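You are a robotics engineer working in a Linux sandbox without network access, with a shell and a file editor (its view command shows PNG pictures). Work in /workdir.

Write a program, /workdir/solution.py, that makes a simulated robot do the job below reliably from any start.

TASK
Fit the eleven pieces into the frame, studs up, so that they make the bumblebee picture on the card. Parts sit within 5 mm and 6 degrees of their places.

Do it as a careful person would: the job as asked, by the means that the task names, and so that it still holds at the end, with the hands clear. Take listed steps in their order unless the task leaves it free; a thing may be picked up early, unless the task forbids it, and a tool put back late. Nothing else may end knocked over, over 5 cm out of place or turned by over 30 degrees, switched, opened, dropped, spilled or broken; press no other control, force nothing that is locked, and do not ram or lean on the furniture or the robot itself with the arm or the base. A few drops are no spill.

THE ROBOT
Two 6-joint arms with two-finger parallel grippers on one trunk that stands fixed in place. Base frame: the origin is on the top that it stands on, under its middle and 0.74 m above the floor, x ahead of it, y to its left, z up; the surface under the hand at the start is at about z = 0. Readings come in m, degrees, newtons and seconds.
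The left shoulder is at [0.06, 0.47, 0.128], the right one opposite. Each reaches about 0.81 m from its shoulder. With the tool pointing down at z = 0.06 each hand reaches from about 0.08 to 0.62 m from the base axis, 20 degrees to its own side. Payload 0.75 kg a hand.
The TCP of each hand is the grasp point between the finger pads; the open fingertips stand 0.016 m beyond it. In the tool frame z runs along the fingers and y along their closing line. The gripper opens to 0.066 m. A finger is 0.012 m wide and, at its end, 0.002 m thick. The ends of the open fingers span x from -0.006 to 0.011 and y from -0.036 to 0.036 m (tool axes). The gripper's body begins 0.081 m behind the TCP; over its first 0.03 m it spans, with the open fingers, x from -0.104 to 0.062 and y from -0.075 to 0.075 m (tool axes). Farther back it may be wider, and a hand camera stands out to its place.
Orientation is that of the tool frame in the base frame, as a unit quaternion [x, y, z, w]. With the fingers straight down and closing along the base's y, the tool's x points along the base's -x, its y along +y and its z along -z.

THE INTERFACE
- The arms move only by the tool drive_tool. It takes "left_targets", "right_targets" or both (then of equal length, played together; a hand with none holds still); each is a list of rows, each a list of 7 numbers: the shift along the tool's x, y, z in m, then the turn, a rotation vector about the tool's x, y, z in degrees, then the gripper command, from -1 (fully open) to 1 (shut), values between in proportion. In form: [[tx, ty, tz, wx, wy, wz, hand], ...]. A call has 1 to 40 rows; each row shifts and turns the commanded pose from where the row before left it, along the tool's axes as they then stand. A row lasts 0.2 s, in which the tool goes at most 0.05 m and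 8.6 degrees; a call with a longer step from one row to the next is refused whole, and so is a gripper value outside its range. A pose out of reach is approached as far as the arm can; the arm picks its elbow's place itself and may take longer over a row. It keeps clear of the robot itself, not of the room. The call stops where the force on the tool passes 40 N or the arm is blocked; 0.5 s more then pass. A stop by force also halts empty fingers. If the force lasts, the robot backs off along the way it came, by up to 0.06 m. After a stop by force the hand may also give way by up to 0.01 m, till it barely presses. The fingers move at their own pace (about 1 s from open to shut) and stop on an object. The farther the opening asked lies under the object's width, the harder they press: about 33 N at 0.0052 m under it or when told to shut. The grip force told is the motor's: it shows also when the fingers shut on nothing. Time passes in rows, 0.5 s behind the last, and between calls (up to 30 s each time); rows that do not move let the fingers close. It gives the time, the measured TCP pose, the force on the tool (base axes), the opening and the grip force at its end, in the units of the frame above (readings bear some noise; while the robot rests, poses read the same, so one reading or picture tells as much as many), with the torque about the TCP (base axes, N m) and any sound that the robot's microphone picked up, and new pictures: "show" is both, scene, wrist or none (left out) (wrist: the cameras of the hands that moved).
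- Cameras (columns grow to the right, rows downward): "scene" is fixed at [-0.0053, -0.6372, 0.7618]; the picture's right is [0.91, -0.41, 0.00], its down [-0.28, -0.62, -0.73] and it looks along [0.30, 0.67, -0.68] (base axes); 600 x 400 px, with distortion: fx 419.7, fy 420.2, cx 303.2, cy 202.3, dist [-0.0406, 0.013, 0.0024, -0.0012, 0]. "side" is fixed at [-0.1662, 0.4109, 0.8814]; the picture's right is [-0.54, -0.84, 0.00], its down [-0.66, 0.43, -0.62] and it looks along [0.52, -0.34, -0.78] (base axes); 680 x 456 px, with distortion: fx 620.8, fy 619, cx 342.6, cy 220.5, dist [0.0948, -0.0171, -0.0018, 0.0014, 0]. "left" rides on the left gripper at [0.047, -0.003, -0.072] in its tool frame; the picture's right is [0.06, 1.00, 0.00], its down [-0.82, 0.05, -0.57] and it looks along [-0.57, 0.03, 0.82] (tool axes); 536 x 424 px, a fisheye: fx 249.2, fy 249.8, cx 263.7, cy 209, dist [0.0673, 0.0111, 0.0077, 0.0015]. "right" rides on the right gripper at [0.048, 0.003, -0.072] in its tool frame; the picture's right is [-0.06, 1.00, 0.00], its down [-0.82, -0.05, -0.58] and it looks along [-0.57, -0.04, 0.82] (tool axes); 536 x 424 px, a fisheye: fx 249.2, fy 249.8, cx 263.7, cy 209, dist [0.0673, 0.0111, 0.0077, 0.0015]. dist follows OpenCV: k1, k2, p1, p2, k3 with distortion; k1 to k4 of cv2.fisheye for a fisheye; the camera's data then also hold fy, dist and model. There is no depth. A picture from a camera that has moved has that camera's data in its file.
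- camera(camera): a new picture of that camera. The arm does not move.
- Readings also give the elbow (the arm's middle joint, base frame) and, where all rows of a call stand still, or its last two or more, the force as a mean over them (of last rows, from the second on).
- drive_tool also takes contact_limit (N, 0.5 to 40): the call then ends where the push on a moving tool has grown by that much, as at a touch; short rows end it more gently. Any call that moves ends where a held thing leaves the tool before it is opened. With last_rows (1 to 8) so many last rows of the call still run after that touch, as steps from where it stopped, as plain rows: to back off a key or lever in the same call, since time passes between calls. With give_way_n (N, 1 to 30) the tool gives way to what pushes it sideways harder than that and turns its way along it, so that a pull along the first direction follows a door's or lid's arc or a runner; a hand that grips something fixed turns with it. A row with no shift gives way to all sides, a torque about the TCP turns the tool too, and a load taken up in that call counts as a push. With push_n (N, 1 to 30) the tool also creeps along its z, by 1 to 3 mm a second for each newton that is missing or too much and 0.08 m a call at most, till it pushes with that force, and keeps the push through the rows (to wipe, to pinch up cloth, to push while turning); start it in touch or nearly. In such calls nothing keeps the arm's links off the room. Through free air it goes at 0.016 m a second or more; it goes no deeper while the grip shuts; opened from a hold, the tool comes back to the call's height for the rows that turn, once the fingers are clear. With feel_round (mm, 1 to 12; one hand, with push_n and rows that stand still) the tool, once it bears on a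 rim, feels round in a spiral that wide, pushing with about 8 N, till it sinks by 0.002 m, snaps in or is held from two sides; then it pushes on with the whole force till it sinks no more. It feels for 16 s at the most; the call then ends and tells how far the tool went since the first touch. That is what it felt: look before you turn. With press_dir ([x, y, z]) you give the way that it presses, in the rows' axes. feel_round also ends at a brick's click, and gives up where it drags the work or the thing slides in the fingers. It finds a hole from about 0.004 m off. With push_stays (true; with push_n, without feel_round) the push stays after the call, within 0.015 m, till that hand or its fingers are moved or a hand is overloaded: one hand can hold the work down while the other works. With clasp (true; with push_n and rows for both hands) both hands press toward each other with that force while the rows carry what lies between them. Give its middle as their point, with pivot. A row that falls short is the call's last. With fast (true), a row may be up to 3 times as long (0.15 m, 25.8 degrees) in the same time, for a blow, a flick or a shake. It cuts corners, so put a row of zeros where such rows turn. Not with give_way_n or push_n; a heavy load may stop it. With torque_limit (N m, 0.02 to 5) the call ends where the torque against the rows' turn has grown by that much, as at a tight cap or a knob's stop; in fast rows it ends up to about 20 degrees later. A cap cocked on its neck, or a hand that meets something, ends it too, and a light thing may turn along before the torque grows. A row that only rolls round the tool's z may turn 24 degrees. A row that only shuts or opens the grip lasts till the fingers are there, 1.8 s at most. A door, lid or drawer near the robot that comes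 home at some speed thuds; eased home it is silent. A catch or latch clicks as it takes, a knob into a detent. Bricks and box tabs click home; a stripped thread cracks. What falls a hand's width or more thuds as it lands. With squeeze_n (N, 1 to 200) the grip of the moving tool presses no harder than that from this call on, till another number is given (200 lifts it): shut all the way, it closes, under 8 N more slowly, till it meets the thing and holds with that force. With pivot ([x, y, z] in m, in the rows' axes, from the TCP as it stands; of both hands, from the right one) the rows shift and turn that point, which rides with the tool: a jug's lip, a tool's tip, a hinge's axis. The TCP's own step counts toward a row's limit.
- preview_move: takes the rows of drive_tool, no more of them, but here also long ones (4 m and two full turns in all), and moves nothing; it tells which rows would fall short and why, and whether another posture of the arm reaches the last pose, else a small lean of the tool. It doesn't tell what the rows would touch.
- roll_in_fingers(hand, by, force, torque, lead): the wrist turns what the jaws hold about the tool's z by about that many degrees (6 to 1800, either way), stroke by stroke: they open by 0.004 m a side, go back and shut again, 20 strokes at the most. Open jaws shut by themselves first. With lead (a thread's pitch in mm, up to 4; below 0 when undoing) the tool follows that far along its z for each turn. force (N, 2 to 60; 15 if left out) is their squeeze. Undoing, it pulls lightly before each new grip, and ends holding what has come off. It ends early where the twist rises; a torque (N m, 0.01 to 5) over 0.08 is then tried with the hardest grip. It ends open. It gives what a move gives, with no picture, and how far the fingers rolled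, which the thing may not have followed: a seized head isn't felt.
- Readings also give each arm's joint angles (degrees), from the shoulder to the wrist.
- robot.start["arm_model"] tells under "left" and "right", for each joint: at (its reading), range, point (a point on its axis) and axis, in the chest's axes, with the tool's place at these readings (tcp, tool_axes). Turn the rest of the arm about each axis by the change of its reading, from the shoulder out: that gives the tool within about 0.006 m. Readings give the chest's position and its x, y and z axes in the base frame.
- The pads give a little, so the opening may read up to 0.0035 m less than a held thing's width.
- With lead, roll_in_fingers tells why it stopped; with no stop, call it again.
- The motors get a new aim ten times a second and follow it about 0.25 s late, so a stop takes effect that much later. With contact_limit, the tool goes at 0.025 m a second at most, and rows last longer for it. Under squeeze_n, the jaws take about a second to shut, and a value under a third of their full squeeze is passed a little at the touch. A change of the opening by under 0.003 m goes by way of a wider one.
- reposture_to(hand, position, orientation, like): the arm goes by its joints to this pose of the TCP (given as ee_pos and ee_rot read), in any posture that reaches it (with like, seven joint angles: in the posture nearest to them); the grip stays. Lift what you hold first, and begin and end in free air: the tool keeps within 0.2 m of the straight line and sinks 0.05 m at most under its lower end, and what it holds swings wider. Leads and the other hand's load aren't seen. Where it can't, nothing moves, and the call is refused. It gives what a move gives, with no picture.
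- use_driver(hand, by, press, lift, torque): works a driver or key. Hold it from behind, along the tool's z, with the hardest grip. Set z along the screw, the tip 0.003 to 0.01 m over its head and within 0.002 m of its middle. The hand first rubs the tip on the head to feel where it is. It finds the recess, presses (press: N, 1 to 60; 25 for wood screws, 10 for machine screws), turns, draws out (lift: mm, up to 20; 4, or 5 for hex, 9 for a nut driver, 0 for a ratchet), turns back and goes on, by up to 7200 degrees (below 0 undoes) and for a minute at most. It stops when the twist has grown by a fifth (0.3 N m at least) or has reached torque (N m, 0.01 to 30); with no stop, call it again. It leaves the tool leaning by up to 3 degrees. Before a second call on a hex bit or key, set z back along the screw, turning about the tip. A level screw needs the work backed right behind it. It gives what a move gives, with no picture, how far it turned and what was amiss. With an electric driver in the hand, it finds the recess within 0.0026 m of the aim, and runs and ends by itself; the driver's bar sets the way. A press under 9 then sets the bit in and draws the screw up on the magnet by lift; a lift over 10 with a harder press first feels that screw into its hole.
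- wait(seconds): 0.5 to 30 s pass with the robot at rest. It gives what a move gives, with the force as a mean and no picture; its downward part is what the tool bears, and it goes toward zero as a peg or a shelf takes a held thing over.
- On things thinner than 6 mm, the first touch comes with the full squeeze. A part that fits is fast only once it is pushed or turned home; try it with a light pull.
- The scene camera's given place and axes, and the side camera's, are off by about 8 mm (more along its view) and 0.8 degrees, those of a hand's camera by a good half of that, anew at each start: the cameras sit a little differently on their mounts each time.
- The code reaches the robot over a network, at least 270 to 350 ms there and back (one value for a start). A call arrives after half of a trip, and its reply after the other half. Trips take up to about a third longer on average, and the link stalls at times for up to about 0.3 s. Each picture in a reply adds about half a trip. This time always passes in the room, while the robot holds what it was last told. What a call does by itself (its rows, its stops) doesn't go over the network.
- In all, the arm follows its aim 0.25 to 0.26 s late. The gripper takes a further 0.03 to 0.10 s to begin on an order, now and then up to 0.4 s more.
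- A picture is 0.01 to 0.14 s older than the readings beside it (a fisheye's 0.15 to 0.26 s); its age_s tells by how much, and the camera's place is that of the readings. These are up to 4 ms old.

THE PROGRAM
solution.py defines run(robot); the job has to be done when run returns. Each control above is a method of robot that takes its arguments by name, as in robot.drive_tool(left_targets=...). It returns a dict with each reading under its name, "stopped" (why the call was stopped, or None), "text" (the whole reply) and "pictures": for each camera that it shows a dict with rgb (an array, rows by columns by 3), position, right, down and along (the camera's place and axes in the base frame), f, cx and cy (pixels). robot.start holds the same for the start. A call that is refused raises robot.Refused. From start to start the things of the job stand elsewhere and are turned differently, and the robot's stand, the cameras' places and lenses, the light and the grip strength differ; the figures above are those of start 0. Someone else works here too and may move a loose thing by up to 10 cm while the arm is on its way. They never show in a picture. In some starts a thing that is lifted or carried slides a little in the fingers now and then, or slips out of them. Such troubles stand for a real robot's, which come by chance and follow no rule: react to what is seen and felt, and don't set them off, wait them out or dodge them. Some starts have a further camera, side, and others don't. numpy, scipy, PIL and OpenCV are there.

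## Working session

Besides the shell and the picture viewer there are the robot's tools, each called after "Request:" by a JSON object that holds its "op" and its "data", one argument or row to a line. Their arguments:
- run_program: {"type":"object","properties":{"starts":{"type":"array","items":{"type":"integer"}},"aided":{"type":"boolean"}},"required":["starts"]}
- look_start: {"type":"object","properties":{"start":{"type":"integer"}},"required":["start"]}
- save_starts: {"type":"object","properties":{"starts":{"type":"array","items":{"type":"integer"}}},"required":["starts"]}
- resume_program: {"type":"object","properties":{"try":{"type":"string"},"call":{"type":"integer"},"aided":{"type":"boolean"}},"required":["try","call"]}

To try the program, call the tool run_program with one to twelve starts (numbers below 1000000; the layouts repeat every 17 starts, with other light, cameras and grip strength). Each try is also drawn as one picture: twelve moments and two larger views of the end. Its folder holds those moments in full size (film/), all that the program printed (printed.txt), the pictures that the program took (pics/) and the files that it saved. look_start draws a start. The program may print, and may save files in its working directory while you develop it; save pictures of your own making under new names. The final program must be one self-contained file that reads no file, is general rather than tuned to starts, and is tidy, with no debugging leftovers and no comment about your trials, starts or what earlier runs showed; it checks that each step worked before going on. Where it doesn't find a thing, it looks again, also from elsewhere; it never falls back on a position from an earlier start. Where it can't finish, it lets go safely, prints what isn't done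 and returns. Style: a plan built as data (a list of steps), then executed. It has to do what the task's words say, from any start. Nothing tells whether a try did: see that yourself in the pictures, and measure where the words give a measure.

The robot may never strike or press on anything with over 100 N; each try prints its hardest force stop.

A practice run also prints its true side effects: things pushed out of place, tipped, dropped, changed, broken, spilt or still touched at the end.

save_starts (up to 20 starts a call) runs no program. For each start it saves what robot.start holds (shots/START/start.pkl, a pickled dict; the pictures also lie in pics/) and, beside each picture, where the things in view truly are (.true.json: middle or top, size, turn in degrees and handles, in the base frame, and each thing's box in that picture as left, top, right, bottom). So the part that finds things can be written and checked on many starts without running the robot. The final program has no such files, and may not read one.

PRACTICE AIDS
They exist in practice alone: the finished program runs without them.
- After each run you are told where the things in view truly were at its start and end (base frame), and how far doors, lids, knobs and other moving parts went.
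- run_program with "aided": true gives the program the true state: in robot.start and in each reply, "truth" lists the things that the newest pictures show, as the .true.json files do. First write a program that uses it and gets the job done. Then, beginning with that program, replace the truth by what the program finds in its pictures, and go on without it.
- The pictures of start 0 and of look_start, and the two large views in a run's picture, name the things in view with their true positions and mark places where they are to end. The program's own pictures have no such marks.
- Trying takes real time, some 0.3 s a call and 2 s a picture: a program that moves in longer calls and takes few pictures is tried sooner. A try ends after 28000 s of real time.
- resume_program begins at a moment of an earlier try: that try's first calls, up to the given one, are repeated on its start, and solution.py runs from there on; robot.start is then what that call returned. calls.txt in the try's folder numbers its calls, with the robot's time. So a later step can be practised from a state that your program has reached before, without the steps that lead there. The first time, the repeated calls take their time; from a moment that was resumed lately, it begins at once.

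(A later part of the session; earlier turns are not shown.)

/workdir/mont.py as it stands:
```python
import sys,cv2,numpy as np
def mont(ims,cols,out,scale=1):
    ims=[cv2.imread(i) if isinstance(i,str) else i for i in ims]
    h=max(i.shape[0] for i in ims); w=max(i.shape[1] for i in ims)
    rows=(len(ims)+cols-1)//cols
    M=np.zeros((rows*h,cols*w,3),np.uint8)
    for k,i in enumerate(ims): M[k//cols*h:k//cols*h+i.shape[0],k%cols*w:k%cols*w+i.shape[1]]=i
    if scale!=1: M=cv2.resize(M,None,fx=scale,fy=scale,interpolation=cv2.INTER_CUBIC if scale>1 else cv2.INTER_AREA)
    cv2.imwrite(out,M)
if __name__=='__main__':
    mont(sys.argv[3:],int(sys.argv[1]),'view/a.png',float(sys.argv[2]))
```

Request:
{"op": "run_program", "data": {
  "starts": [100,101,102,103,104,105,106,107,108,109,110,111]
}}

```text
start 100: the program ran to its end; ended at 749 s after 376 calls; force stops 0; side effects: none; picture: runs/013_start100/film.png
truly, at the start (base frame, m): mosaic frame middle [0.375, 0.021, 0.018], turned 94.0 degrees; hooked mosaic piece middle [0.436, 0.263, 0.018], turned 3.0 degrees; chunky mosaic piece middle [0.149, 0.058, 0.009], turned -1.0 degrees; square mosaic piece middle [0.219, 0.054, 0.018], turned -179.0 degrees; large corner mosaic piece middle [0.582, -0.348, 0.009], turned 160.0 degrees; long stepped mosaic piece middle [0.25, -0.338, 0.018], turned 112.0 degrees; pronged mosaic piece middle [0.345, 0.195, 0.018], turned 180.0 degrees; straight mosaic piece middle [0.441, -0.238, 0.018], turned 164.0 degrees; short stepped mosaic piece middle [0.354, -0.227, 0.018], turned -89.0 degrees; small corner mosaic piece middle [0.525, 0.284, 0.009], turned -140.0 degrees; branched mosaic piece middle [0.306, 0.34, 0.018], turned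 -55.0 degrees; notched mosaic piece middle [0.244, 0.208, 0.018], turned 4.0 degrees; grey project board middle [0.345, 0.005, 0.007], turned -90.0 degrees; picture card middle [0.63, 0.005, 0.133], turned -90.0 degrees
truly, at the end (base frame, m): mosaic frame middle [0.375, 0.021, 0.018], turned 94.0 degrees; hooked mosaic piece middle [0.346, -0.052, 0.026], turned 94.0 degrees; chunky mosaic piece middle [0.344, -0.028, 0.026], turned 94.0 degrees; square mosaic piece middle [0.329, 0.018, 0.026], turned 94.0 degrees; large corner mosaic piece middle [0.337, 0.078, 0.026], turned 94.0 degrees; long stepped mosaic piece middle [0.35, 0.044, 0.026], turned 94.0 degrees; pronged mosaic piece middle [0.383, 0.094, 0.026], turned 94.0 degrees; straight mosaic piece middle [0.392, -0.025, 0.026], turned 94.0 degrees; short stepped mosaic piece middle [0.398, 0.035, 0.026], turned 94.0 degrees; small corner mosaic piece middle [0.428, -0.046, 0.026], turned 94.0 degrees; branched mosaic piece middle [0.425, 0.001, 0.026], turned 94.0 degrees; notched mosaic piece middle [0.419, 0.085, 0.026], turned 94.0 degrees; red t-shirt middle [0.315, 0.699, 0.024], its own corners (two of the hem, then the upper outer ends) [[0.345, 0.706, 0.001], [0.323, 0.718, 0.001], [0.266, 0.675, 0.001], [0.331, 0.779, 0.007]], the middle of its top edge [0.316, 0.638, 0.01], 23% lying open; teal t-shirt middle [0.072, 0.708, 0.028], its own corners (two of the hem, then the upper outer ends) [[0.037, 0.746, 0.002], [0.097, 0.733, 0.002], [0.114, 0.773, 0.011], [0.006, 0.686, 0.001]], the middle of its top edge [0.098, 0.652, 0.015], 20% lying open
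Trouble: the hooked piece does not show.
All eleven pieces lie in their places.

start 101: the program ran to its end; ended at 713 s after 356 calls; force stops 0; side effects: none; picture: runs/013_start101/film.png
truly, at the start (base frame, m): mosaic frame middle [0.37, -0.034, 0.018], turned 6.0 degrees; hooked mosaic piece middle [0.462, 0.276, 0.018], turned 93.0 degrees; chunky mosaic piece middle [0.344, -0.308, 0.018], turned -72.0 degrees; square mosaic piece middle [0.223, 0.309, 0.018], turned -102.0 degrees; large corner mosaic piece middle [0.267, -0.204, 0.018], turned 85.0 degrees; long stepped mosaic piece middle [0.119, -0.145, 0.009], turned 79.0 degrees; pronged mosaic piece middle [0.083, 0.183, 0.009], turned -18.0 degrees; straight mosaic piece middle [0.422, -0.21, 0.018], turned 33.0 degrees; short stepped mosaic piece middle [0.666, -0.244, 0.009], turned 0.0 degrees; small corner mosaic piece middle [0.419, 0.194, 0.018], turned -3.0 degrees; branched mosaic piece middle [0.323, 0.342, 0.018], turned 5.0 degrees; notched mosaic piece middle [0.133, 0.318, 0.009], turned 178.0 degrees; grey project board middle [0.345, 0.005, 0.007], turned -90.0 degrees; picture card middle [0.622, 0.019, 0.133], turned -90.0 degrees; red t-shirt middle [0.315, 0.699, 0.024], its own corners (two of the hem, then the upper outer ends) [[0.345, 0.706, 0.001], [0.323, 0.718, 0.001], [0.266, 0.675, 0.001], [0.331, 0.779, 0.007]], the middle of its top edge [0.316, 0.638, 0.01], 23% lying open
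truly, at the end (base frame, m): mosaic frame middle [0.37, -0.034, 0.018], turned 6.0 degrees; hooked mosaic piece middle [0.295, -0.007, 0.026], turned 6.0 degrees; chunky mosaic piece middle [0.319, -0.004, 0.026], turned 6.0 degrees; square mosaic piece middle [0.365, 0.013, 0.026], turned 5.0 degrees; large corner mosaic piece middle [0.425, 0.008, 0.026], turned 6.0 degrees; long stepped mosaic piece middle [0.391, -0.009, 0.026], turned 6.0 degrees; pronged mosaic piece middle [0.443, -0.04, 0.026], turned 6.0 degrees; straight mosaic piece middle [0.325, -0.051, 0.026], turned 6.0 degrees; short stepped mosaic piece middle [0.385, -0.057, 0.026], turned 5.0 degrees; small corner mosaic piece middle [0.304, -0.089, 0.026], turned 6.0 degrees; branched mosaic piece middle [0.352, -0.084, 0.026], turned 6.0 degrees; notched mosaic piece middle [0.435, -0.076, 0.026], turned 6.0 degrees; red t-shirt middle [0.315, 0.699, 0.024], its own corners (two of the hem, then the upper outer ends) [[0.345, 0.706, 0.001], [0.323, 0.718, 0.001], [0.266, 0.675, 0.001], [0.331, 0.779, 0.007]], the middle of its top edge [0.316, 0.638, 0.01], 23% lying open; teal t-shirt middle [0.072, 0.708, 0.028], its own corners (two of the hem, then the upper outer ends) [[0.037, 0.746, 0.002], [0.097, 0.733, 0.002], [0.114, 0.773, 0.011], [0.006, 0.686, 0.001]], the middle of its top edge [0.098, 0.652, 0.015], 20% lying open
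All eleven pieces lie in their places.

start 102: the program ran to its end; ended at 678 s after 338 calls; force stops 0; side effects: none; picture: runs/013_start102/film.png
truly, at the start (base frame, m): mosaic frame middle [0.365, 0.005, 0.018], turned -90.0 degrees; hooked mosaic piece middle [0.226, 0.236, 0.018], turned 14.0 degrees; chunky mosaic piece middle [0.357, -0.158, 0.018], turned -91.0 degrees; square mosaic piece middle [0.221, 0.091, 0.018], turned -86.0 degrees; large corner mosaic piece middle [0.445, -0.32, 0.018], turned -90.0 degrees; long stepped mosaic piece middle [0.298, -0.328, 0.018], turned 23.0 degrees; pronged mosaic piece middle [0.311, 0.236, 0.018], turned -25.0 degrees; straight mosaic piece middle [0.241, -0.184, 0.018], turned 115.0 degrees; short stepped mosaic piece middle [0.154, -0.125, 0.009], turned 27.0 degrees; small corner mosaic piece middle [0.429, 0.357, 0.018], turned -172.0 degrees; branched mosaic piece middle [0.435, 0.193, 0.018], turned 11.0 degrees; notched mosaic piece middle [0.326, 0.347, 0.018], turned 66.0 degrees; grey project board middle [0.345, 0.005, 0.007], turned -90.0 degrees; picture card middle [0.623, 0.024, 0.133], turned -89.0 degrees
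truly, at the end (base frame, m): mosaic frame middle [0.365, 0.005, 0.018], turned -90.0 degrees; hooked mosaic piece middle [0.399, 0.076, 0.026], turned -89.0 degrees; chunky mosaic piece middle [0.4, 0.053, 0.026], turned -90.0 degrees; square mosaic piece middle [0.412, 0.005, 0.026], turned -90.0 degrees; large corner mosaic piece middle [0.4, -0.054, 0.026], turned -90.0 degrees; long stepped mosaic piece middle [0.389, -0.019, 0.026], turned -90.0 degrees; pronged mosaic piece middle [0.353, -0.067, 0.026], turned -89.0 degrees; straight mosaic piece middle [0.352, 0.053, 0.026], turned -89.0 degrees; short stepped mosaic piece middle [0.341, -0.008, 0.026], turned -89.0 degrees; small corner mosaic piece middle [0.317, 0.075, 0.026], turned -90.0 degrees; branched mosaic piece middle [0.317, 0.028, 0.026], turned -90.0 degrees; notched mosaic piece middle [0.317, -0.056, 0.026], turned -90.0 degrees; red t-shirt middle [0.315, 0.699, 0.024], its own corners (two of the hem, then the upper outer ends) [[0.345, 0.706, 0.001], [0.323, 0.718, 0.001], [0.266, 0.675, 0.001], [0.331, 0.779, 0.007]], the middle of its top edge [0.316, 0.638, 0.01], 23% lying open
All eleven pieces lie in their places.

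start 103: the program ran to its end; ended at 658 s after 347 calls; force stops 0; side effects: none; picture: runs/013_start103/film.png
truly, at the start (base frame, m): mosaic frame middle [0.317, -0.002, 0.018], turned -90.0 degrees; hooked mosaic piece middle [0.404, 0.448, 0.009], turned 86.0 degrees; chunky mosaic piece middle [0.204, -0.181, 0.018], turned 49.0 degrees; square mosaic piece middle [0.358, 0.182, 0.018], turned 123.0 degrees; large corner mosaic piece middle [0.428, -0.337, 0.018], turned 146.0 degrees; long stepped mosaic piece middle [0.225, -0.304, 0.018], turned 75.0 degrees; pronged mosaic piece middle [0.272, 0.184, 0.018], turned -105.0 degrees; straight mosaic piece middle [0.369, -0.208, 0.018], turned -92.0 degrees; short stepped mosaic piece middle [0.297, -0.174, 0.018], turned 76.0 degrees; small corner mosaic piece middle [0.254, 0.448, 0.009], turned -179.0 degrees; branched mosaic piece middle [0.312, 0.305, 0.018], turned 2.0 degrees; notched mosaic piece middle [0.169, 0.347, 0.018], turned 87.0 degrees; grey project board middle [0.297, -0.002, 0.007], turned -90.0 degrees; picture card middle [0.573, -0.003, 0.133], turned -90.0 degrees; red t-shirt middle [0.265, 0.699, 0.024], its own corners (two of the hem, then the upper outer ends) [[0.295, 0.706, 0.001], [0.273, 0.718, 0.001], [0.216, 0.675, 0.001], [0.281, 0.779, 0.007]], the middle of its top edge [0.266, 0.638, 0.01], 23% lying open
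truly, at the end (base frame, m): mosaic frame middle [0.317, -0.002, 0.018], turned -90.0 degrees; hooked mosaic piece middle [0.352, 0.068, 0.026], turned -90.0 degrees; chunky mosaic piece middle [0.352, 0.045, 0.026], turned -90.0 degrees; square mosaic piece middle [0.363, -0.003, 0.026], turned -90.0 degrees; large corner mosaic piece middle [0.353, -0.062, 0.026], turned -90.0 degrees; long stepped mosaic piece middle [0.34, -0.027, 0.026], turned -90.0 degrees; pronged mosaic piece middle [0.304, -0.074, 0.026], turned -90.0 degrees; straight mosaic piece middle [0.304, 0.046, 0.026], turned -90.0 degrees; short stepped mosaic piece middle [0.292, -0.014, 0.026], turned -90.0 degrees; small corner mosaic piece middle [0.269, 0.068, 0.026], turned -90.0 degrees; branched mosaic piece middle [0.269, 0.021, 0.026], turned -90.0 degrees; notched mosaic piece middle [0.269, -0.062, 0.026], turned -89.0 degrees; red t-shirt middle [0.265, 0.699, 0.024], its own corners (two of the hem, then the upper outer ends) [[0.295, 0.706, 0.001], [0.273, 0.718, 0.001], [0.216, 0.675, 0.001], [0.281, 0.779, 0.007]], the middle of its top edge [0.266, 0.638, 0.01], 23% lying open; teal t-shirt middle [0.022, 0.708, 0.028], its own corners (two of the hem, then the upper outer ends) [[-0.013, 0.746, 0.002], [0.047, 0.733, 0.002], [0.064, 0.773, 0.011], [-0.044, 0.686, 0.001]], the middle of its top edge [0.048, 0.652, 0.015], 20% lying open
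All eleven pieces lie in their places.

start 104: the program ran to its end; ended at 734 s after 373 calls; force stops 0; side effects: none; picture: runs/013_start104/film.png
truly, at the start (base frame, m): mosaic frame middle [0.33, 0.017, 0.018], turned 85.0 degrees; hooked mosaic piece middle [0.507, 0.389, 0.009], turned -168.0 degrees; chunky mosaic piece middle [-0.001, -0.223, 0.009], turned -89.0 degrees; square mosaic piece middle [0.075, 0.078, 0.009], turned -128.0 degrees; large corner mosaic piece middle [0.325, -0.289, 0.018], turned 87.0 degrees; long stepped mosaic piece middle [0.213, -0.197, 0.018], turned 107.0 degrees; pronged mosaic piece middle [0.246, 0.198, 0.018], turned 98.0 degrees; straight mosaic piece middle [0.426, -0.264, 0.018], turned 87.0 degrees; short stepped mosaic piece middle [0.336, -0.193, 0.018], turned -38.0 degrees; small corner mosaic piece middle [0.376, 0.181, 0.018], turned 175.0 degrees; branched mosaic piece middle [0.487, 0.281, 0.009], turned 96.0 degrees; notched mosaic piece middle [0.092, 0.289, 0.009], turned -55.0 degrees; grey project board middle [0.295, 0.005, 0.007], turned -90.0 degrees; picture card middle [0.58, 0.005, 0.133], turned -90.0 degrees
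truly, at the end (base frame, m): mosaic frame middle [0.33, 0.017, 0.018], turned 85.0 degrees; hooked mosaic piece middle [0.29, -0.05, 0.026], turned 85.0 degrees; chunky mosaic piece middle [0.292, -0.027, 0.026], turned 85.0 degrees; square mosaic piece middle [0.283, 0.021, 0.026], turned 85.0 degrees; large corner mosaic piece middle [0.3, 0.08, 0.026], turned 85.0 degrees; long stepped mosaic piece middle [0.309, 0.043, 0.026], turned 86.0 degrees; pronged mosaic piece middle [0.349, 0.088, 0.026], turned 86.0 degrees; straight mosaic piece middle [0.339, -0.03, 0.026], turned 85.0 degrees; short stepped mosaic piece middle [0.355, 0.028, 0.026], turned 86.0 degrees; small corner mosaic piece middle [0.372, -0.059, 0.026], turned 85.0 degrees; branched mosaic piece middle [0.376, -0.01, 0.026], turned 85.0 degrees; notched mosaic piece middle [0.383, 0.073, 0.026], turned 85.0 degrees; red t-shirt middle [0.265, 0.699, 0.024], its own corners (two of the hem, then the upper outer ends) [[0.295, 0.706, 0.001], [0.273, 0.718, 0.001], [0.216, 0.676, 0.001], [0.281, 0.779, 0.007]], the middle of its top edge [0.266, 0.638, 0.01], 23% lying open; teal t-shirt middle [0.022, 0.708, 0.028], its own corners (two of the hem, then the upper outer ends) [[-0.013, 0.746, 0.002], [0.047, 0.733, 0.002], [0.063, 0.773, 0.011], [-0.044, 0.686, 0.001]], the middle of its top edge [0.048, 0.652, 0.015], 20% lying open
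Trouble: the notched piece does not show.
Trouble: the left arm did not get there: stopped in row 1 (left hand): the held thing left the tool; the commanded pose is now the measured one.
Trouble: the branched piece does not show.
All eleven pieces lie in their places.

start 105: the program ran to its end; ended at 3635 s after 2034 calls; force stops 0; side effects: none; picture: runs/013_start105/film.png
truly, at the start (base frame, m): mosaic frame middle [0.365, 0.005, 0.018], turned -90.0 degrees; hooked mosaic piece middle [0.452, 0.214, 0.018], turned -89.0 degrees; chunky mosaic piece middle [0.385, -0.227, 0.018], turned -169.0 degrees; square mosaic piece middle [0.227, 0.02, 0.018], turned 148.0 degrees; large corner mosaic piece middle [0.09, -0.306, 0.009], turned -98.0 degrees; long stepped mosaic piece middle [0.281, -0.326, 0.018], turned -74.0 degrees; pronged mosaic piece middle [0.345, 0.317, 0.018], turned 98.0 degrees; straight mosaic piece middle [0.167, -0.223, 0.009], turned 91.0 degrees; short stepped mosaic piece middle [0.535, -0.301, 0.009], turned -149.0 degrees; small corner mosaic piece middle [0.374, 0.164, 0.018], turned -94.0 degrees; branched mosaic piece middle [0.417, 0.443, 0.009], turned 20.0 degrees; notched mosaic piece middle [0.252, 0.258, 0.018], turned -47.0 degrees; grey project board middle [0.345, 0.005, 0.007], turned -90.0 degrees; picture card middle [0.63, 0.005, 0.133], turned -90.0 degrees; red t-shirt middle [0.315, 0.699, 0.024], its own corners (two of the hem, then the upper outer ends) [[0.345, 0.706, 0.001], [0.323, 0.718, 0.001], [0.266, 0.676, 0.001], [0.331, 0.779, 0.007]], the middle of its top edge [0.316, 0.638, 0.01], 23% lying open
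truly, at the end (base frame, m): mosaic frame middle [0.368, 0.009, 0.018], turned -90.0 degrees; hooked mosaic piece middle [0.453, 0.216, 0.018], turned -89.0 degrees; chunky mosaic piece middle [0.386, -0.225, 0.018], turned -169.0 degrees; square mosaic piece middle [0.229, 0.029, 0.018], turned 155.0 degrees; large corner mosaic piece middle [0.09, -0.306, 0.009], turned -98.0 degrees; long stepped mosaic piece middle [0.282, -0.324, 0.018], turned -74.0 degrees; pronged mosaic piece middle [0.417, 0.025, 0.026], turned -1.0 degrees; straight mosaic piece middle [0.34, -0.074, 0.031], turned 1.0 degrees; short stepped mosaic piece middle [0.358, 0.01, 0.026], turned -1.0 degrees; small corner mosaic piece middle [0.248, -0.112, 0.018], turned 1.0 degrees; branched mosaic piece middle [0.342, -0.126, 0.026], turned 2.0 degrees; notched mosaic piece middle [0.405, -0.016, 0.026], turned 0.0 degrees; red t-shirt middle [0.315, 0.699, 0.024], its own corners (two of the hem, then the upper outer ends) [[0.345, 0.706, 0.001], [0.323, 0.718, 0.001], [0.266, 0.676, 0.001], [0.331, 0.779, 0.007]], the middle of its top edge [0.316, 0.638, 0.01], 23% lying open; teal t-shirt middle [0.072, 0.708, 0.028], its own corners (two of the hem, then the upper outer ends) [[0.037, 0.747, 0.002], [0.097, 0.733, 0.002], [0.113, 0.773, 0.011], [0.006, 0.686, 0.001]], the middle of its top edge [0.098, 0.652, 0.015], 20% lying open
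Trouble: the branched piece does not go in.
Trouble: the branched piece does not go in.
Trouble: the right arm did not get there: None.
Trouble: the right arm did not get there: None.
Trouble: the right arm did not get there: None.
Trouble: the right arm did not get there: None.
Trouble: the right arm did not get there: stopped in row 1 (right hand): the held thing left the tool; the commanded pose is now the measured one.
Trouble: the branched piece does not show.
Trouble: the right arm did not get there: None.
Trouble: the small corner piece is not where it was seen before.
Trouble: the frame does not show.
Trouble: the small corner piece does not go in.
Trouble: the small corner piece has turned in the fingers.
Trouble: the small corner piece does not go in.
Trouble: the small corner piece does not go in.
Trouble: the small corner piece does not go in.
Trouble: the small corner piece does not go in.
Trouble: the small corner piece has turned in the fingers.
Trouble: the small corner piece has turned in the fingers.
Trouble: the small corner piece does not go in.
Trouble: the small corner piece does not go in.
Trouble: the straight piece does not go in.
Trouble: the right arm did not get there: None.
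Trouble: the straight piece has turned in the fingers.
Trouble: the right arm did not get there: None.
Trouble: the straight piece has turned in the fingers.
Trouble: the right arm did not get there: None.
Trouble: the straight piece does not go in.
Trouble: the right arm did not get there: None.
Trouble: the straight piece does not go in.
Trouble: the right arm did not get there: None.
Trouble: the straight piece does not go in.
Trouble: the right arm did not get there: None.
Not done: not seen in place: hooked piece, chunky piece, square piece, large corner piece, long stepped piece, pronged piece, straight piece, short stepped piece, small corner piece, branched piece, notched piece.

start 106: the program ran to its end; ended at 730 s after 362 calls; force stops 0; side effects: none; picture: runs/013_start106/film.png
truly, at the start (base frame, m): mosaic frame middle [0.315, 0.055, 0.018], turned -90.0 degrees; hooked mosaic piece middle [0.412, 0.354, 0.018], turned -152.0 degrees; chunky mosaic piece middle [0.02, -0.217, 0.009], turned 34.0 degrees; square mosaic piece middle [0.058, 0.187, 0.009], turned 106.0 degrees; large corner mosaic piece middle [0.475, -0.393, 0.009], turned 0.0 degrees; long stepped mosaic piece middle [0.305, -0.285, 0.018], turned -93.0 degrees; pronged mosaic piece middle [0.269, 0.234, 0.018], turned 86.0 degrees; straight mosaic piece middle [0.217, -0.121, 0.018], turned -108.0 degrees; short stepped mosaic piece middle [0.332, -0.164, 0.018], turned 26.0 degrees; small corner mosaic piece middle [0.093, 0.267, 0.009], turned -19.0 degrees; branched mosaic piece middle [0.295, 0.375, 0.018], turned -90.0 degrees; notched mosaic piece middle [0.211, 0.403, 0.018], turned -46.0 degrees; grey project board middle [0.295, 0.055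, 0.007], turned -90.0 degrees; picture card middle [0.58, 0.055, 0.133], turned -90.0 degrees
truly, at the end (base frame, m): mosaic frame middle [0.315, 0.055, 0.018], turned -90.0 degrees; hooked mosaic piece middle [0.35, 0.125, 0.026], turned -90.0 degrees; chunky mosaic piece middle [0.351, 0.102, 0.026], turned -90.0 degrees; square mosaic piece middle [0.362, 0.055, 0.026], turned -90.0 degrees; large corner mosaic piece middle [0.35, -0.005, 0.026], turned -90.0 degrees; long stepped mosaic piece middle [0.338, 0.031, 0.026], turned -90.0 degrees; pronged mosaic piece middle [0.303, -0.017, 0.026], turned -90.0 degrees; straight mosaic piece middle [0.303, 0.102, 0.026], turned -90.0 degrees; short stepped mosaic piece middle [0.291, 0.042, 0.026], turned -90.0 degrees; small corner mosaic piece middle [0.267, 0.125, 0.026], turned -90.0 degrees; branched mosaic piece middle [0.268, 0.077, 0.026], turned -90.0 degrees; notched mosaic piece middle [0.267, -0.006, 0.026], turned -90.0 degrees; red t-shirt middle [0.265, 0.749, 0.024], its own corners (two of the hem, then the upper outer ends) [[0.295, 0.756, 0.001], [0.273, 0.768, 0.001], [0.216, 0.725, 0.001], [0.281, 0.829, 0.007]], the middle of its top edge [0.266, 0.688, 0.01], 23% lying open; teal t-shirt middle [0.022, 0.758, 0.028], its own corners (two of the hem, then the upper outer ends) [[-0.013, 0.796, 0.002], [0.047, 0.783, 0.002], [0.064, 0.823, 0.011], [-0.044, 0.736, 0.001]], the middle of its top edge [0.048, 0.702, 0.015], 20% lying open; grey project board middle [0.295, 0.055, 0.007], turned -90.0 degrees
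Trouble: the notched piece does not show.
Trouble: the square piece does not show.
All eleven pieces lie in their places.

start 107: the program ran to its end; ended at 825 s after 401 calls; force stops 0; side effects: none; picture: runs/013_start107/film.png
truly, at the start (base frame, m): mosaic frame middle [0.281, -0.004, 0.018], turned -1.0 degrees; hooked mosaic piece middle [0.327, 0.254, 0.018], turned 62.0 degrees; chunky mosaic piece middle [0.124, -0.202, 0.018], turned 53.0 degrees; square mosaic piece middle [0.155, 0.194, 0.018], turned -126.0 degrees; large corner mosaic piece middle [0.167, -0.303, 0.018], turned -68.0 degrees; long stepped mosaic piece middle [0.543, -0.301, 0.009], turned 43.0 degrees; pronged mosaic piece middle [0.244, 0.189, 0.018], turned 179.0 degrees; straight mosaic piece middle [0.318, -0.206, 0.018], turned -114.0 degrees; short stepped mosaic piece middle [0.231, -0.208, 0.018], turned 0.0 degrees; small corner mosaic piece middle [0.364, 0.155, 0.018], turned 126.0 degrees; branched mosaic piece middle [0.231, 0.296, 0.018], turned -65.0 degrees; notched mosaic piece middle [0.142, 0.326, 0.018], turned 89.0 degrees; grey project board middle [0.24, -0.001, 0.007], turned -91.0 degrees; picture card middle [0.53, 0.005, 0.133], turned -90.0 degrees
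truly, at the end (base frame, m): mosaic frame middle [0.281, -0.004, 0.018], turned -1.0 degrees; hooked mosaic piece middle [0.211, 0.031, 0.026], turned -1.0 degrees; chunky mosaic piece middle [0.235, 0.031, 0.026], turned -1.0 degrees; square mosaic piece middle [0.283, 0.042, 0.026], turned -1.0 degrees; large corner mosaic piece middle [0.342, 0.031, 0.026], turned -1.0 degrees; long stepped mosaic piece middle [0.306, 0.019, 0.026], turned -1.0 degrees; pronged mosaic piece middle [0.354, -0.018, 0.026], turned -1.0 degrees; straight mosaic piece middle [0.235, -0.017, 0.026], turned -1.0 degrees; short stepped mosaic piece middle [0.294, -0.029, 0.026], turned -1.0 degrees; small corner mosaic piece middle [0.21, -0.051, 0.026], turned -1.0 degrees; branched mosaic piece middle [0.258, -0.052, 0.026], turned -1.0 degrees; notched mosaic piece middle [0.341, -0.054, 0.026], turned -1.0 degrees; red t-shirt middle [0.215, 0.699, 0.024], its own corners (two of the hem, then the upper outer ends) [[0.245, 0.706, 0.001], [0.223, 0.718, 0.001], [0.166, 0.676, 0.001], [0.231, 0.779, 0.007]], the middle of its top edge [0.216, 0.638, 0.01], 23% lying open; teal t-shirt middle [-0.028, 0.708, 0.028], its own corners (two of the hem, then the upper outer ends) [[-0.063, 0.746, 0.002], [-0.003, 0.733, 0.002], [0.013, 0.773, 0.011], [-0.094, 0.686, 0.001]], the middle of its top edge [-0.002, 0.652, 0.015], 20% lying open
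Trouble: the right arm did not get there: stopped in row 9 (right hand): the held thing left the tool; the commanded pose is now the measured one.
Trouble: the left arm did not get there: stopped in row 23 (left hand): the held thing left the tool; the commanded pose is now the measured one.
All eleven pieces lie in their places.

start 108: the program ran to its end; ended at 806 s after 395 calls; force stops 0; side effects: none; picture: runs/013_start108/film.png
truly, at the start (base frame, m): mosaic frame middle [0.4, -0.007, 0.018], turned -92.0 degrees; hooked mosaic piece middle [0.424, 0.349, 0.018], turned 19.0 degrees; chunky mosaic piece middle [0.268, -0.189, 0.018], turned -125.0 degrees; square mosaic piece middle [0.243, 0.318, 0.018], turned -74.0 degrees; large corner mosaic piece middle [0.449, -0.342, 0.018], turned 164.0 degrees; long stepped mosaic piece middle [0.242, -0.318, 0.018], turned -90.0 degrees; pronged mosaic piece middle [0.333, 0.217, 0.018], turned 70.0 degrees; straight mosaic piece middle [0.091, -0.182, 0.009], turned -100.0 degrees; short stepped mosaic piece middle [0.319, -0.285, 0.018], turned 127.0 degrees; small corner mosaic piece middle [0.103, 0.186, 0.009], turned -166.0 degrees; branched mosaic piece middle [0.448, 0.235, 0.018], turned -9.0 degrees; notched mosaic piece middle [0.227, 0.452, 0.009], turned -150.0 degrees; grey project board middle [0.347, 0.002, 0.007], turned -90.0 degrees
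truly, at the end (base frame, m): mosaic frame middle [0.4, -0.007, 0.018], turned -92.0 degrees; hooked mosaic piece middle [0.437, 0.064, 0.026], turned -92.0 degrees; chunky mosaic piece middle [0.437, 0.039, 0.026], turned -92.0 degrees; square mosaic piece middle [0.447, -0.009, 0.026], turned -91.0 degrees; large corner mosaic piece middle [0.434, -0.068, 0.026], turned -91.0 degrees; long stepped mosaic piece middle [0.423, -0.032, 0.026], turned -91.0 degrees; pronged mosaic piece middle [0.386, -0.079, 0.026], turned -91.0 degrees; straight mosaic piece middle [0.389, 0.04, 0.026], turned -92.0 degrees; short stepped mosaic piece middle [0.375, -0.02, 0.026], turned -91.0 degrees; small corner mosaic piece middle [0.353, 0.065, 0.026], turned -91.0 degrees; branched mosaic piece middle [0.352, 0.017, 0.026], turned -91.0 degrees; notched mosaic piece middle [0.35, -0.067, 0.026], turned -92.0 degrees; red t-shirt middle [0.315, 0.699, 0.024], its own corners (two of the hem, then the upper outer ends) [[0.345, 0.706, 0.001], [0.323, 0.718, 0.001], [0.266, 0.675, 0.001], [0.331, 0.779, 0.007]], the middle of its top edge [0.316, 0.638, 0.01], 23% lying open; teal t-shirt middle [0.072, 0.708, 0.028], its own corners (two of the hem, then the upper outer ends) [[0.037, 0.746, 0.002], [0.097, 0.733, 0.002], [0.114, 0.773, 0.011], [0.006, 0.686, 0.001]], the middle of its top edge [0.098, 0.652, 0.015], 20% lying open
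Trouble: the square piece does not show.
All eleven pieces lie in their places.

start 109: the program ran to its end; ended at 710 s after 361 calls; force stops 0; side effects: none; picture: runs/013_start109/film.png
truly, at the start (base frame, m): mosaic frame middle [0.265, 0.005, 0.018], turned -90.0 degrees; hooked mosaic piece middle [0.479, 0.397, 0.009], turned 119.0 degrees; chunky mosaic piece middle [0.149, -0.179, 0.018], turned 54.0 degrees; square mosaic piece middle [0.129, 0.261, 0.018], turned -123.0 degrees; large corner mosaic piece middle [0.345, -0.32, 0.018], turned -90.0 degrees; long stepped mosaic piece middle [0.333, -0.459, 0.009], turned 17.0 degrees; pronged mosaic piece middle [0.245, 0.195, 0.018], turned -180.0 degrees; straight mosaic piece middle [0.217, -0.332, 0.018], turned -142.0 degrees; short stepped mosaic piece middle [0.236, -0.239, 0.018], turned -81.0 degrees; small corner mosaic piece middle [0.339, 0.23, 0.018], turned 107.0 degrees; branched mosaic piece middle [0.245, 0.325, 0.018], turned -90.0 degrees; notched mosaic piece middle [0.162, 0.332, 0.018], turned 177.0 degrees; red t-shirt middle [0.215, 0.699, 0.024], its own corners (two of the hem, then the upper outer ends) [[0.245, 0.706, 0.001], [0.223, 0.718, 0.001], [0.166, 0.675, 0.001], [0.231, 0.779, 0.007]], the middle of its top edge [0.216, 0.638, 0.01], 23% lying open
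truly, at the end (base frame, m): mosaic frame middle [0.265, 0.005, 0.018], turned -90.0 degrees; hooked mosaic piece middle [0.299, 0.075, 0.026], turned -90.0 degrees; chunky mosaic piece middle [0.299, 0.051, 0.026], turned -90.0 degrees; square mosaic piece middle [0.312, 0.004, 0.026], turned -90.0 degrees; large corner mosaic piece middle [0.3, -0.056, 0.026], turned -90.0 degrees; long stepped mosaic piece middle [0.288, -0.02, 0.026], turned -90.0 degrees; pronged mosaic piece middle [0.252, -0.067, 0.026], turned -90.0 degrees; straight mosaic piece middle [0.251, 0.053, 0.026], turned -90.0 degrees; short stepped mosaic piece middle [0.24, -0.007, 0.026], turned -90.0 degrees; small corner mosaic piece middle [0.216, 0.075, 0.026], turned -90.0 degrees; branched mosaic piece middle [0.216, 0.028, 0.026], turned -90.0 degrees; notched mosaic piece middle [0.217, -0.055, 0.026], turned -90.0 degrees; red t-shirt middle [0.215, 0.699, 0.024], its own corners (two of the hem, then the upper outer ends) [[0.245, 0.706, 0.001], [0.223, 0.718, 0.001], [0.166, 0.675, 0.001], [0.231, 0.779, 0.007]], the middle of its top edge [0.216, 0.638, 0.01], 23% lying open; teal t-shirt middle [-0.028, 0.708, 0.028], its own corners (two of the hem, then the upper outer ends) [[-0.063, 0.746, 0.002], [-0.003, 0.733, 0.002], [0.014, 0.773, 0.011], [-0.094, 0.686, 0.001]], the middle of its top edge [-0.002, 0.652, 0.015], 20% lying open
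Trouble: the notched piece is not where it was seen before.
All eleven pieces lie in their places.

start 110: the program ran to its end; ended at 622 s after 315 calls; force stops 0; side effects: none; picture: runs/013_start110/film.png
truly, at the start (base frame, m): mosaic frame middle [0.304, 0.01, 0.018], turned 167.0 degrees; hooked mosaic piece middle [0.383, 0.295, 0.018], turned -114.0 degrees; chunky mosaic piece middle [0.047, -0.141, 0.009], turned 40.0 degrees; square mosaic piece middle [0.108, -0.045, 0.009], turned -6.0 degrees; large corner mosaic piece middle [0.489, -0.415, 0.009], turned 118.0 degrees; long stepped mosaic piece middle [0.1, -0.328, 0.009], turned -136.0 degrees; pronged mosaic piece middle [0.18, 0.242, 0.018], turned -80.0 degrees; straight mosaic piece middle [0.243, -0.156, 0.018], turned 11.0 degrees; short stepped mosaic piece middle [0.299, -0.297, 0.018], turned -94.0 degrees; small corner mosaic piece middle [0.4, 0.19, 0.018], turned 0.0 degrees; branched mosaic piece middle [0.28, 0.342, 0.018], turned -67.0 degrees; notched mosaic piece middle [0.072, 0.281, 0.009], turned 5.0 degrees; grey project board middle [0.295, 0.005, 0.007], turned -90.0 degrees; picture card middle [0.58, 0.005, 0.133], turned -90.0 degrees; red t-shirt middle [0.265, 0.699, 0.024], its own corners (two of the hem, then the upper outer ends) [[0.295, 0.706, 0.001], [0.273, 0.718, 0.001], [0.216, 0.676, 0.001], [0.281, 0.779, 0.007]], the middle of its top edge [0.266, 0.638, 0.01], 23% lying open
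truly, at the end (base frame, m): mosaic frame middle [0.304, 0.01, 0.018], turned 167.0 degrees; hooked mosaic piece middle [0.365, -0.04, 0.026], turned 167.0 degrees; chunky mosaic piece middle [0.342, -0.033, 0.026], turned 167.0 degrees; square mosaic piece middle [0.293, -0.035, 0.026], turned 167.0 degrees; large corner mosaic piece middle [0.238, -0.011, 0.026], turned 167.0 degrees; long stepped mosaic piece middle [0.275, -0.007, 0.026], turned 167.0 degrees; pronged mosaic piece middle [0.237, 0.039, 0.026], turned 168.0 degrees; straight mosaic piece middle [0.353, 0.013, 0.026], turned 167.0 degrees; short stepped mosaic piece middle [0.298, 0.037, 0.026], turned 167.0 degrees; small corner mosaic piece middle [0.384, 0.042, 0.026], turned 167.0 degrees; branched mosaic piece middle [0.337, 0.053, 0.026], turned 167.0 degrees; notched mosaic piece middle [0.256, 0.071, 0.026], turned 167.0 degrees; red t-shirt middle [0.265, 0.699, 0.024], its own corners (two of the hem, then the upper outer ends) [[0.295, 0.706, 0.001], [0.273, 0.718, 0.001], [0.216, 0.676, 0.001], [0.281, 0.779, 0.007]], the middle of its top edge [0.266, 0.638, 0.01], 23% lying open; teal t-shirt middle [0.022, 0.708, 0.028], its own corners (two of the hem, then the upper outer ends) [[-0.013, 0.746, 0.002], [0.047, 0.733, 0.002], [0.063, 0.773, 0.011], [-0.044, 0.686, 0.001]], the middle of its top edge [0.048, 0.652, 0.015], 20% lying open
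All eleven pieces lie in their places.

start 111: the program ran to its end; ended at 587 s after 312 calls; force stops 0; side effects: none; picture: runs/013_start111/film.png
truly, at the start (base frame, m): mosaic frame middle [0.315, 0.005, 0.018], turned -90.0 degrees; hooked mosaic piece middle [0.317, 0.325, 0.018], turned 15.0 degrees; chunky mosaic piece middle [0.271, -0.161, 0.018], turned 91.0 degrees; square mosaic piece middle [0.174, 0.208, 0.018], turned -126.0 degrees; large corner mosaic piece middle [0.395, -0.32, 0.018], turned -90.0 degrees; long stepped mosaic piece middle [0.029, -0.157, 0.009], turned 64.0 degrees; pronged mosaic piece middle [0.326, 0.188, 0.018], turned 143.0 degrees; straight mosaic piece middle [0.382, -0.205, 0.018], turned 64.0 degrees; short stepped mosaic piece middle [0.277, -0.275, 0.018], turned -91.0 degrees; small corner mosaic piece middle [0.42, 0.27, 0.018], turned -167.0 degrees; branched mosaic piece middle [0.173, 0.066, 0.018], turned -78.0 degrees; notched mosaic piece middle [0.204, 0.296, 0.018], turned 174.0 degrees; red t-shirt middle [0.265, 0.699, 0.024], its own corners (two of the hem, then the upper outer ends) [[0.295, 0.706, 0.001], [0.273, 0.718, 0.001], [0.216, 0.675, 0.001], [0.281, 0.779, 0.007]], the middle of its top edge [0.266, 0.638, 0.01], 23% lying open
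truly, at the end (base frame, m): mosaic frame middle [0.315, 0.005, 0.018], turned -90.0 degrees; hooked mosaic piece middle [0.35, 0.075, 0.026], turned -90.0 degrees; chunky mosaic piece middle [0.35, 0.051, 0.026], turned -90.0 degrees; square mosaic piece middle [0.362, 0.004, 0.026], turned -90.0 degrees; large corner mosaic piece middle [0.35, -0.055, 0.026], turned -90.0 degrees; long stepped mosaic piece middle [0.339, -0.02, 0.026], turned -90.0 degrees; pronged mosaic piece middle [0.303, -0.067, 0.026], turned -90.0 degrees; straight mosaic piece middle [0.302, 0.052, 0.026], turned -89.0 degrees; short stepped mosaic piece middle [0.291, -0.007, 0.026], turned -90.0 degrees; small corner mosaic piece middle [0.267, 0.076, 0.026], turned -89.0 degrees; branched mosaic piece middle [0.267, 0.028, 0.026], turned -89.0 degrees; notched mosaic piece middle [0.267, -0.055, 0.026], turned -90.0 degrees; red t-shirt middle [0.265, 0.699, 0.024], its own corners (two of the hem, then the upper outer ends) [[0.295, 0.706, 0.001], [0.273, 0.718, 0.001], [0.216, 0.675, 0.001], [0.281, 0.779, 0.007]], the middle of its top edge [0.266, 0.638, 0.01], 23% lying open; teal t-shirt middle [0.022, 0.708, 0.028], its own corners (two of the hem, then the upper outer ends) [[-0.013, 0.746, 0.002], [0.047, 0.733, 0.002], [0.064, 0.773, 0.011], [-0.044, 0.686, 0.001]], the middle of its top edge [0.048, 0.652, 0.015], 20% lying open
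All eleven pieces lie in their places.
```

```bash
cd /workdir && cp solution.py old/solution_013.py && cp -r src old/src_013 && ls runs/013_start105 runs/013_start105/pics | head -40; head -30 runs/013_start105/calls.txt | cut -c1-150; cat runs/013_start105/pics/$(ls runs/013_start105/pics | grep json | sed -n 8p)
```

```text
runs/013_start105:
calls.txt
film
film.png
pics
printed.txt
solution.py

runs/013_start105/pics:
000_left.json
000_left.png
000_right.json
000_right.png
000_scene.json
000_scene.png
000_side.json
000_side.png
006_right.json
006_right.png
008_right.json
008_right.png
010_right.json
010_right.png
013_right.json
013_right.png
017_left.json
017_left.png
019_left.json
019_left.png
021_left.json
021_left.png
024_left.json
024_left.png
028_right.json
028_right.png
032_left.json
032_left.png
035_left.json
035_left.png
041_left.json
1 1.1 s reposture_to
2 2.1 s reposture_to
3 4.0 s drive_tool
4 7.0 s drive_tool
5 7.3 s camera
6 8.9 s drive_tool
7 9.2 s camera
8 11.1 s drive_tool
9 11.4 s camera
10 14.2 s drive_tool
11 14.6 s camera
12 18.4 s drive_tool
13 20.9 s drive_tool
14 21.2 s camera
15 23.1 s drive_tool
16 23.4 s camera
17 25.3 s drive_tool
18 25.6 s camera
19 28.6 s drive_tool
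20 29.0 s camera
21 45.6 s drive_tool
22 48.1 s drive_tool
23 48.5 s camera
24 53.1 s drive_tool
25 55.4 s drive_tool
26 55.7 s camera
27 60.1 s drive_tool
28 60.4 s camera
29 63.0 s drive_tool
30 64.4 s drive_tool
{"position": [0.2362, -0.0862, 0.2988], "right": [0.058, 0.998, 0.0213], "down": [0.6794, -0.0551, 0.7316], "along": [0.7315, -0.0281, -0.6813], "f": 249.2, "cx": 263.7, "cy": 209.0, "fy": 249.8, "dist": [0.0673, 0.0111, 0.0077, 0.0015], "model": "fisheye", "age_s": 0.242}
```

View /workdir/runs/013_start105/film.png

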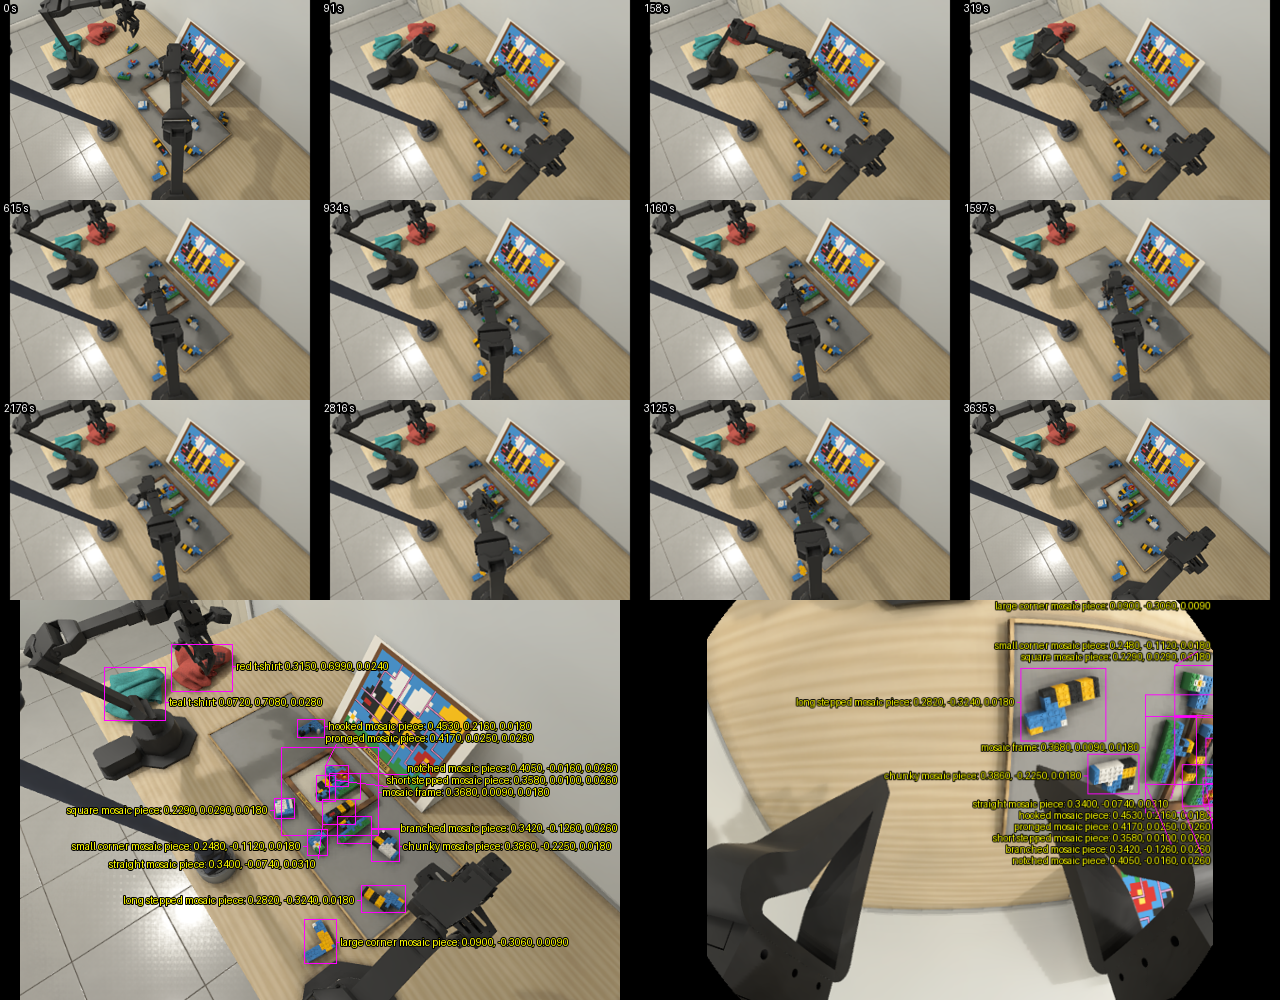

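Request:
{"op": "save_starts", "data": {
  "starts": [105]
}}

```text
shots/105: start.pkl, pics/000_scene.true.json, pics/000_right.true.json, pics/000_left.true.json, pics/000_side.true.json
```

```bash
cd /workdir && export OMP_NUM_THREADS=1 OPENBLAS_NUM_THREADS=1 && P=runs/013_start105/pics && python mont.py 4 0.85 $P/006_right.png $P/008_right.png $P/010_right.png $P/013_right.png $P/017_left.png $P/019_left.png $P/021_left.png $P/024_left.png $P/028_right.png $P/032_left.png $P/035_left.png $P/041_left.png; ls $P | grep png | head -30 | tr '\n' ' '
```

```text
000_left.png 000_right.png 000_scene.png 000_side.png 006_right.png 008_right.png 010_right.png 013_right.png 017_left.png 019_left.png 021_left.png 024_left.png 028_right.png 032_left.png 035_left.png 041_left.png 043_left.png 049_left.png 053_left.png 059_left.png 063_left.png 065_left.png 075_left.png 079_left.png 084_left.png 086_left.png 092_left.png 096_left.png 098_left.png 1002_right.png 
```

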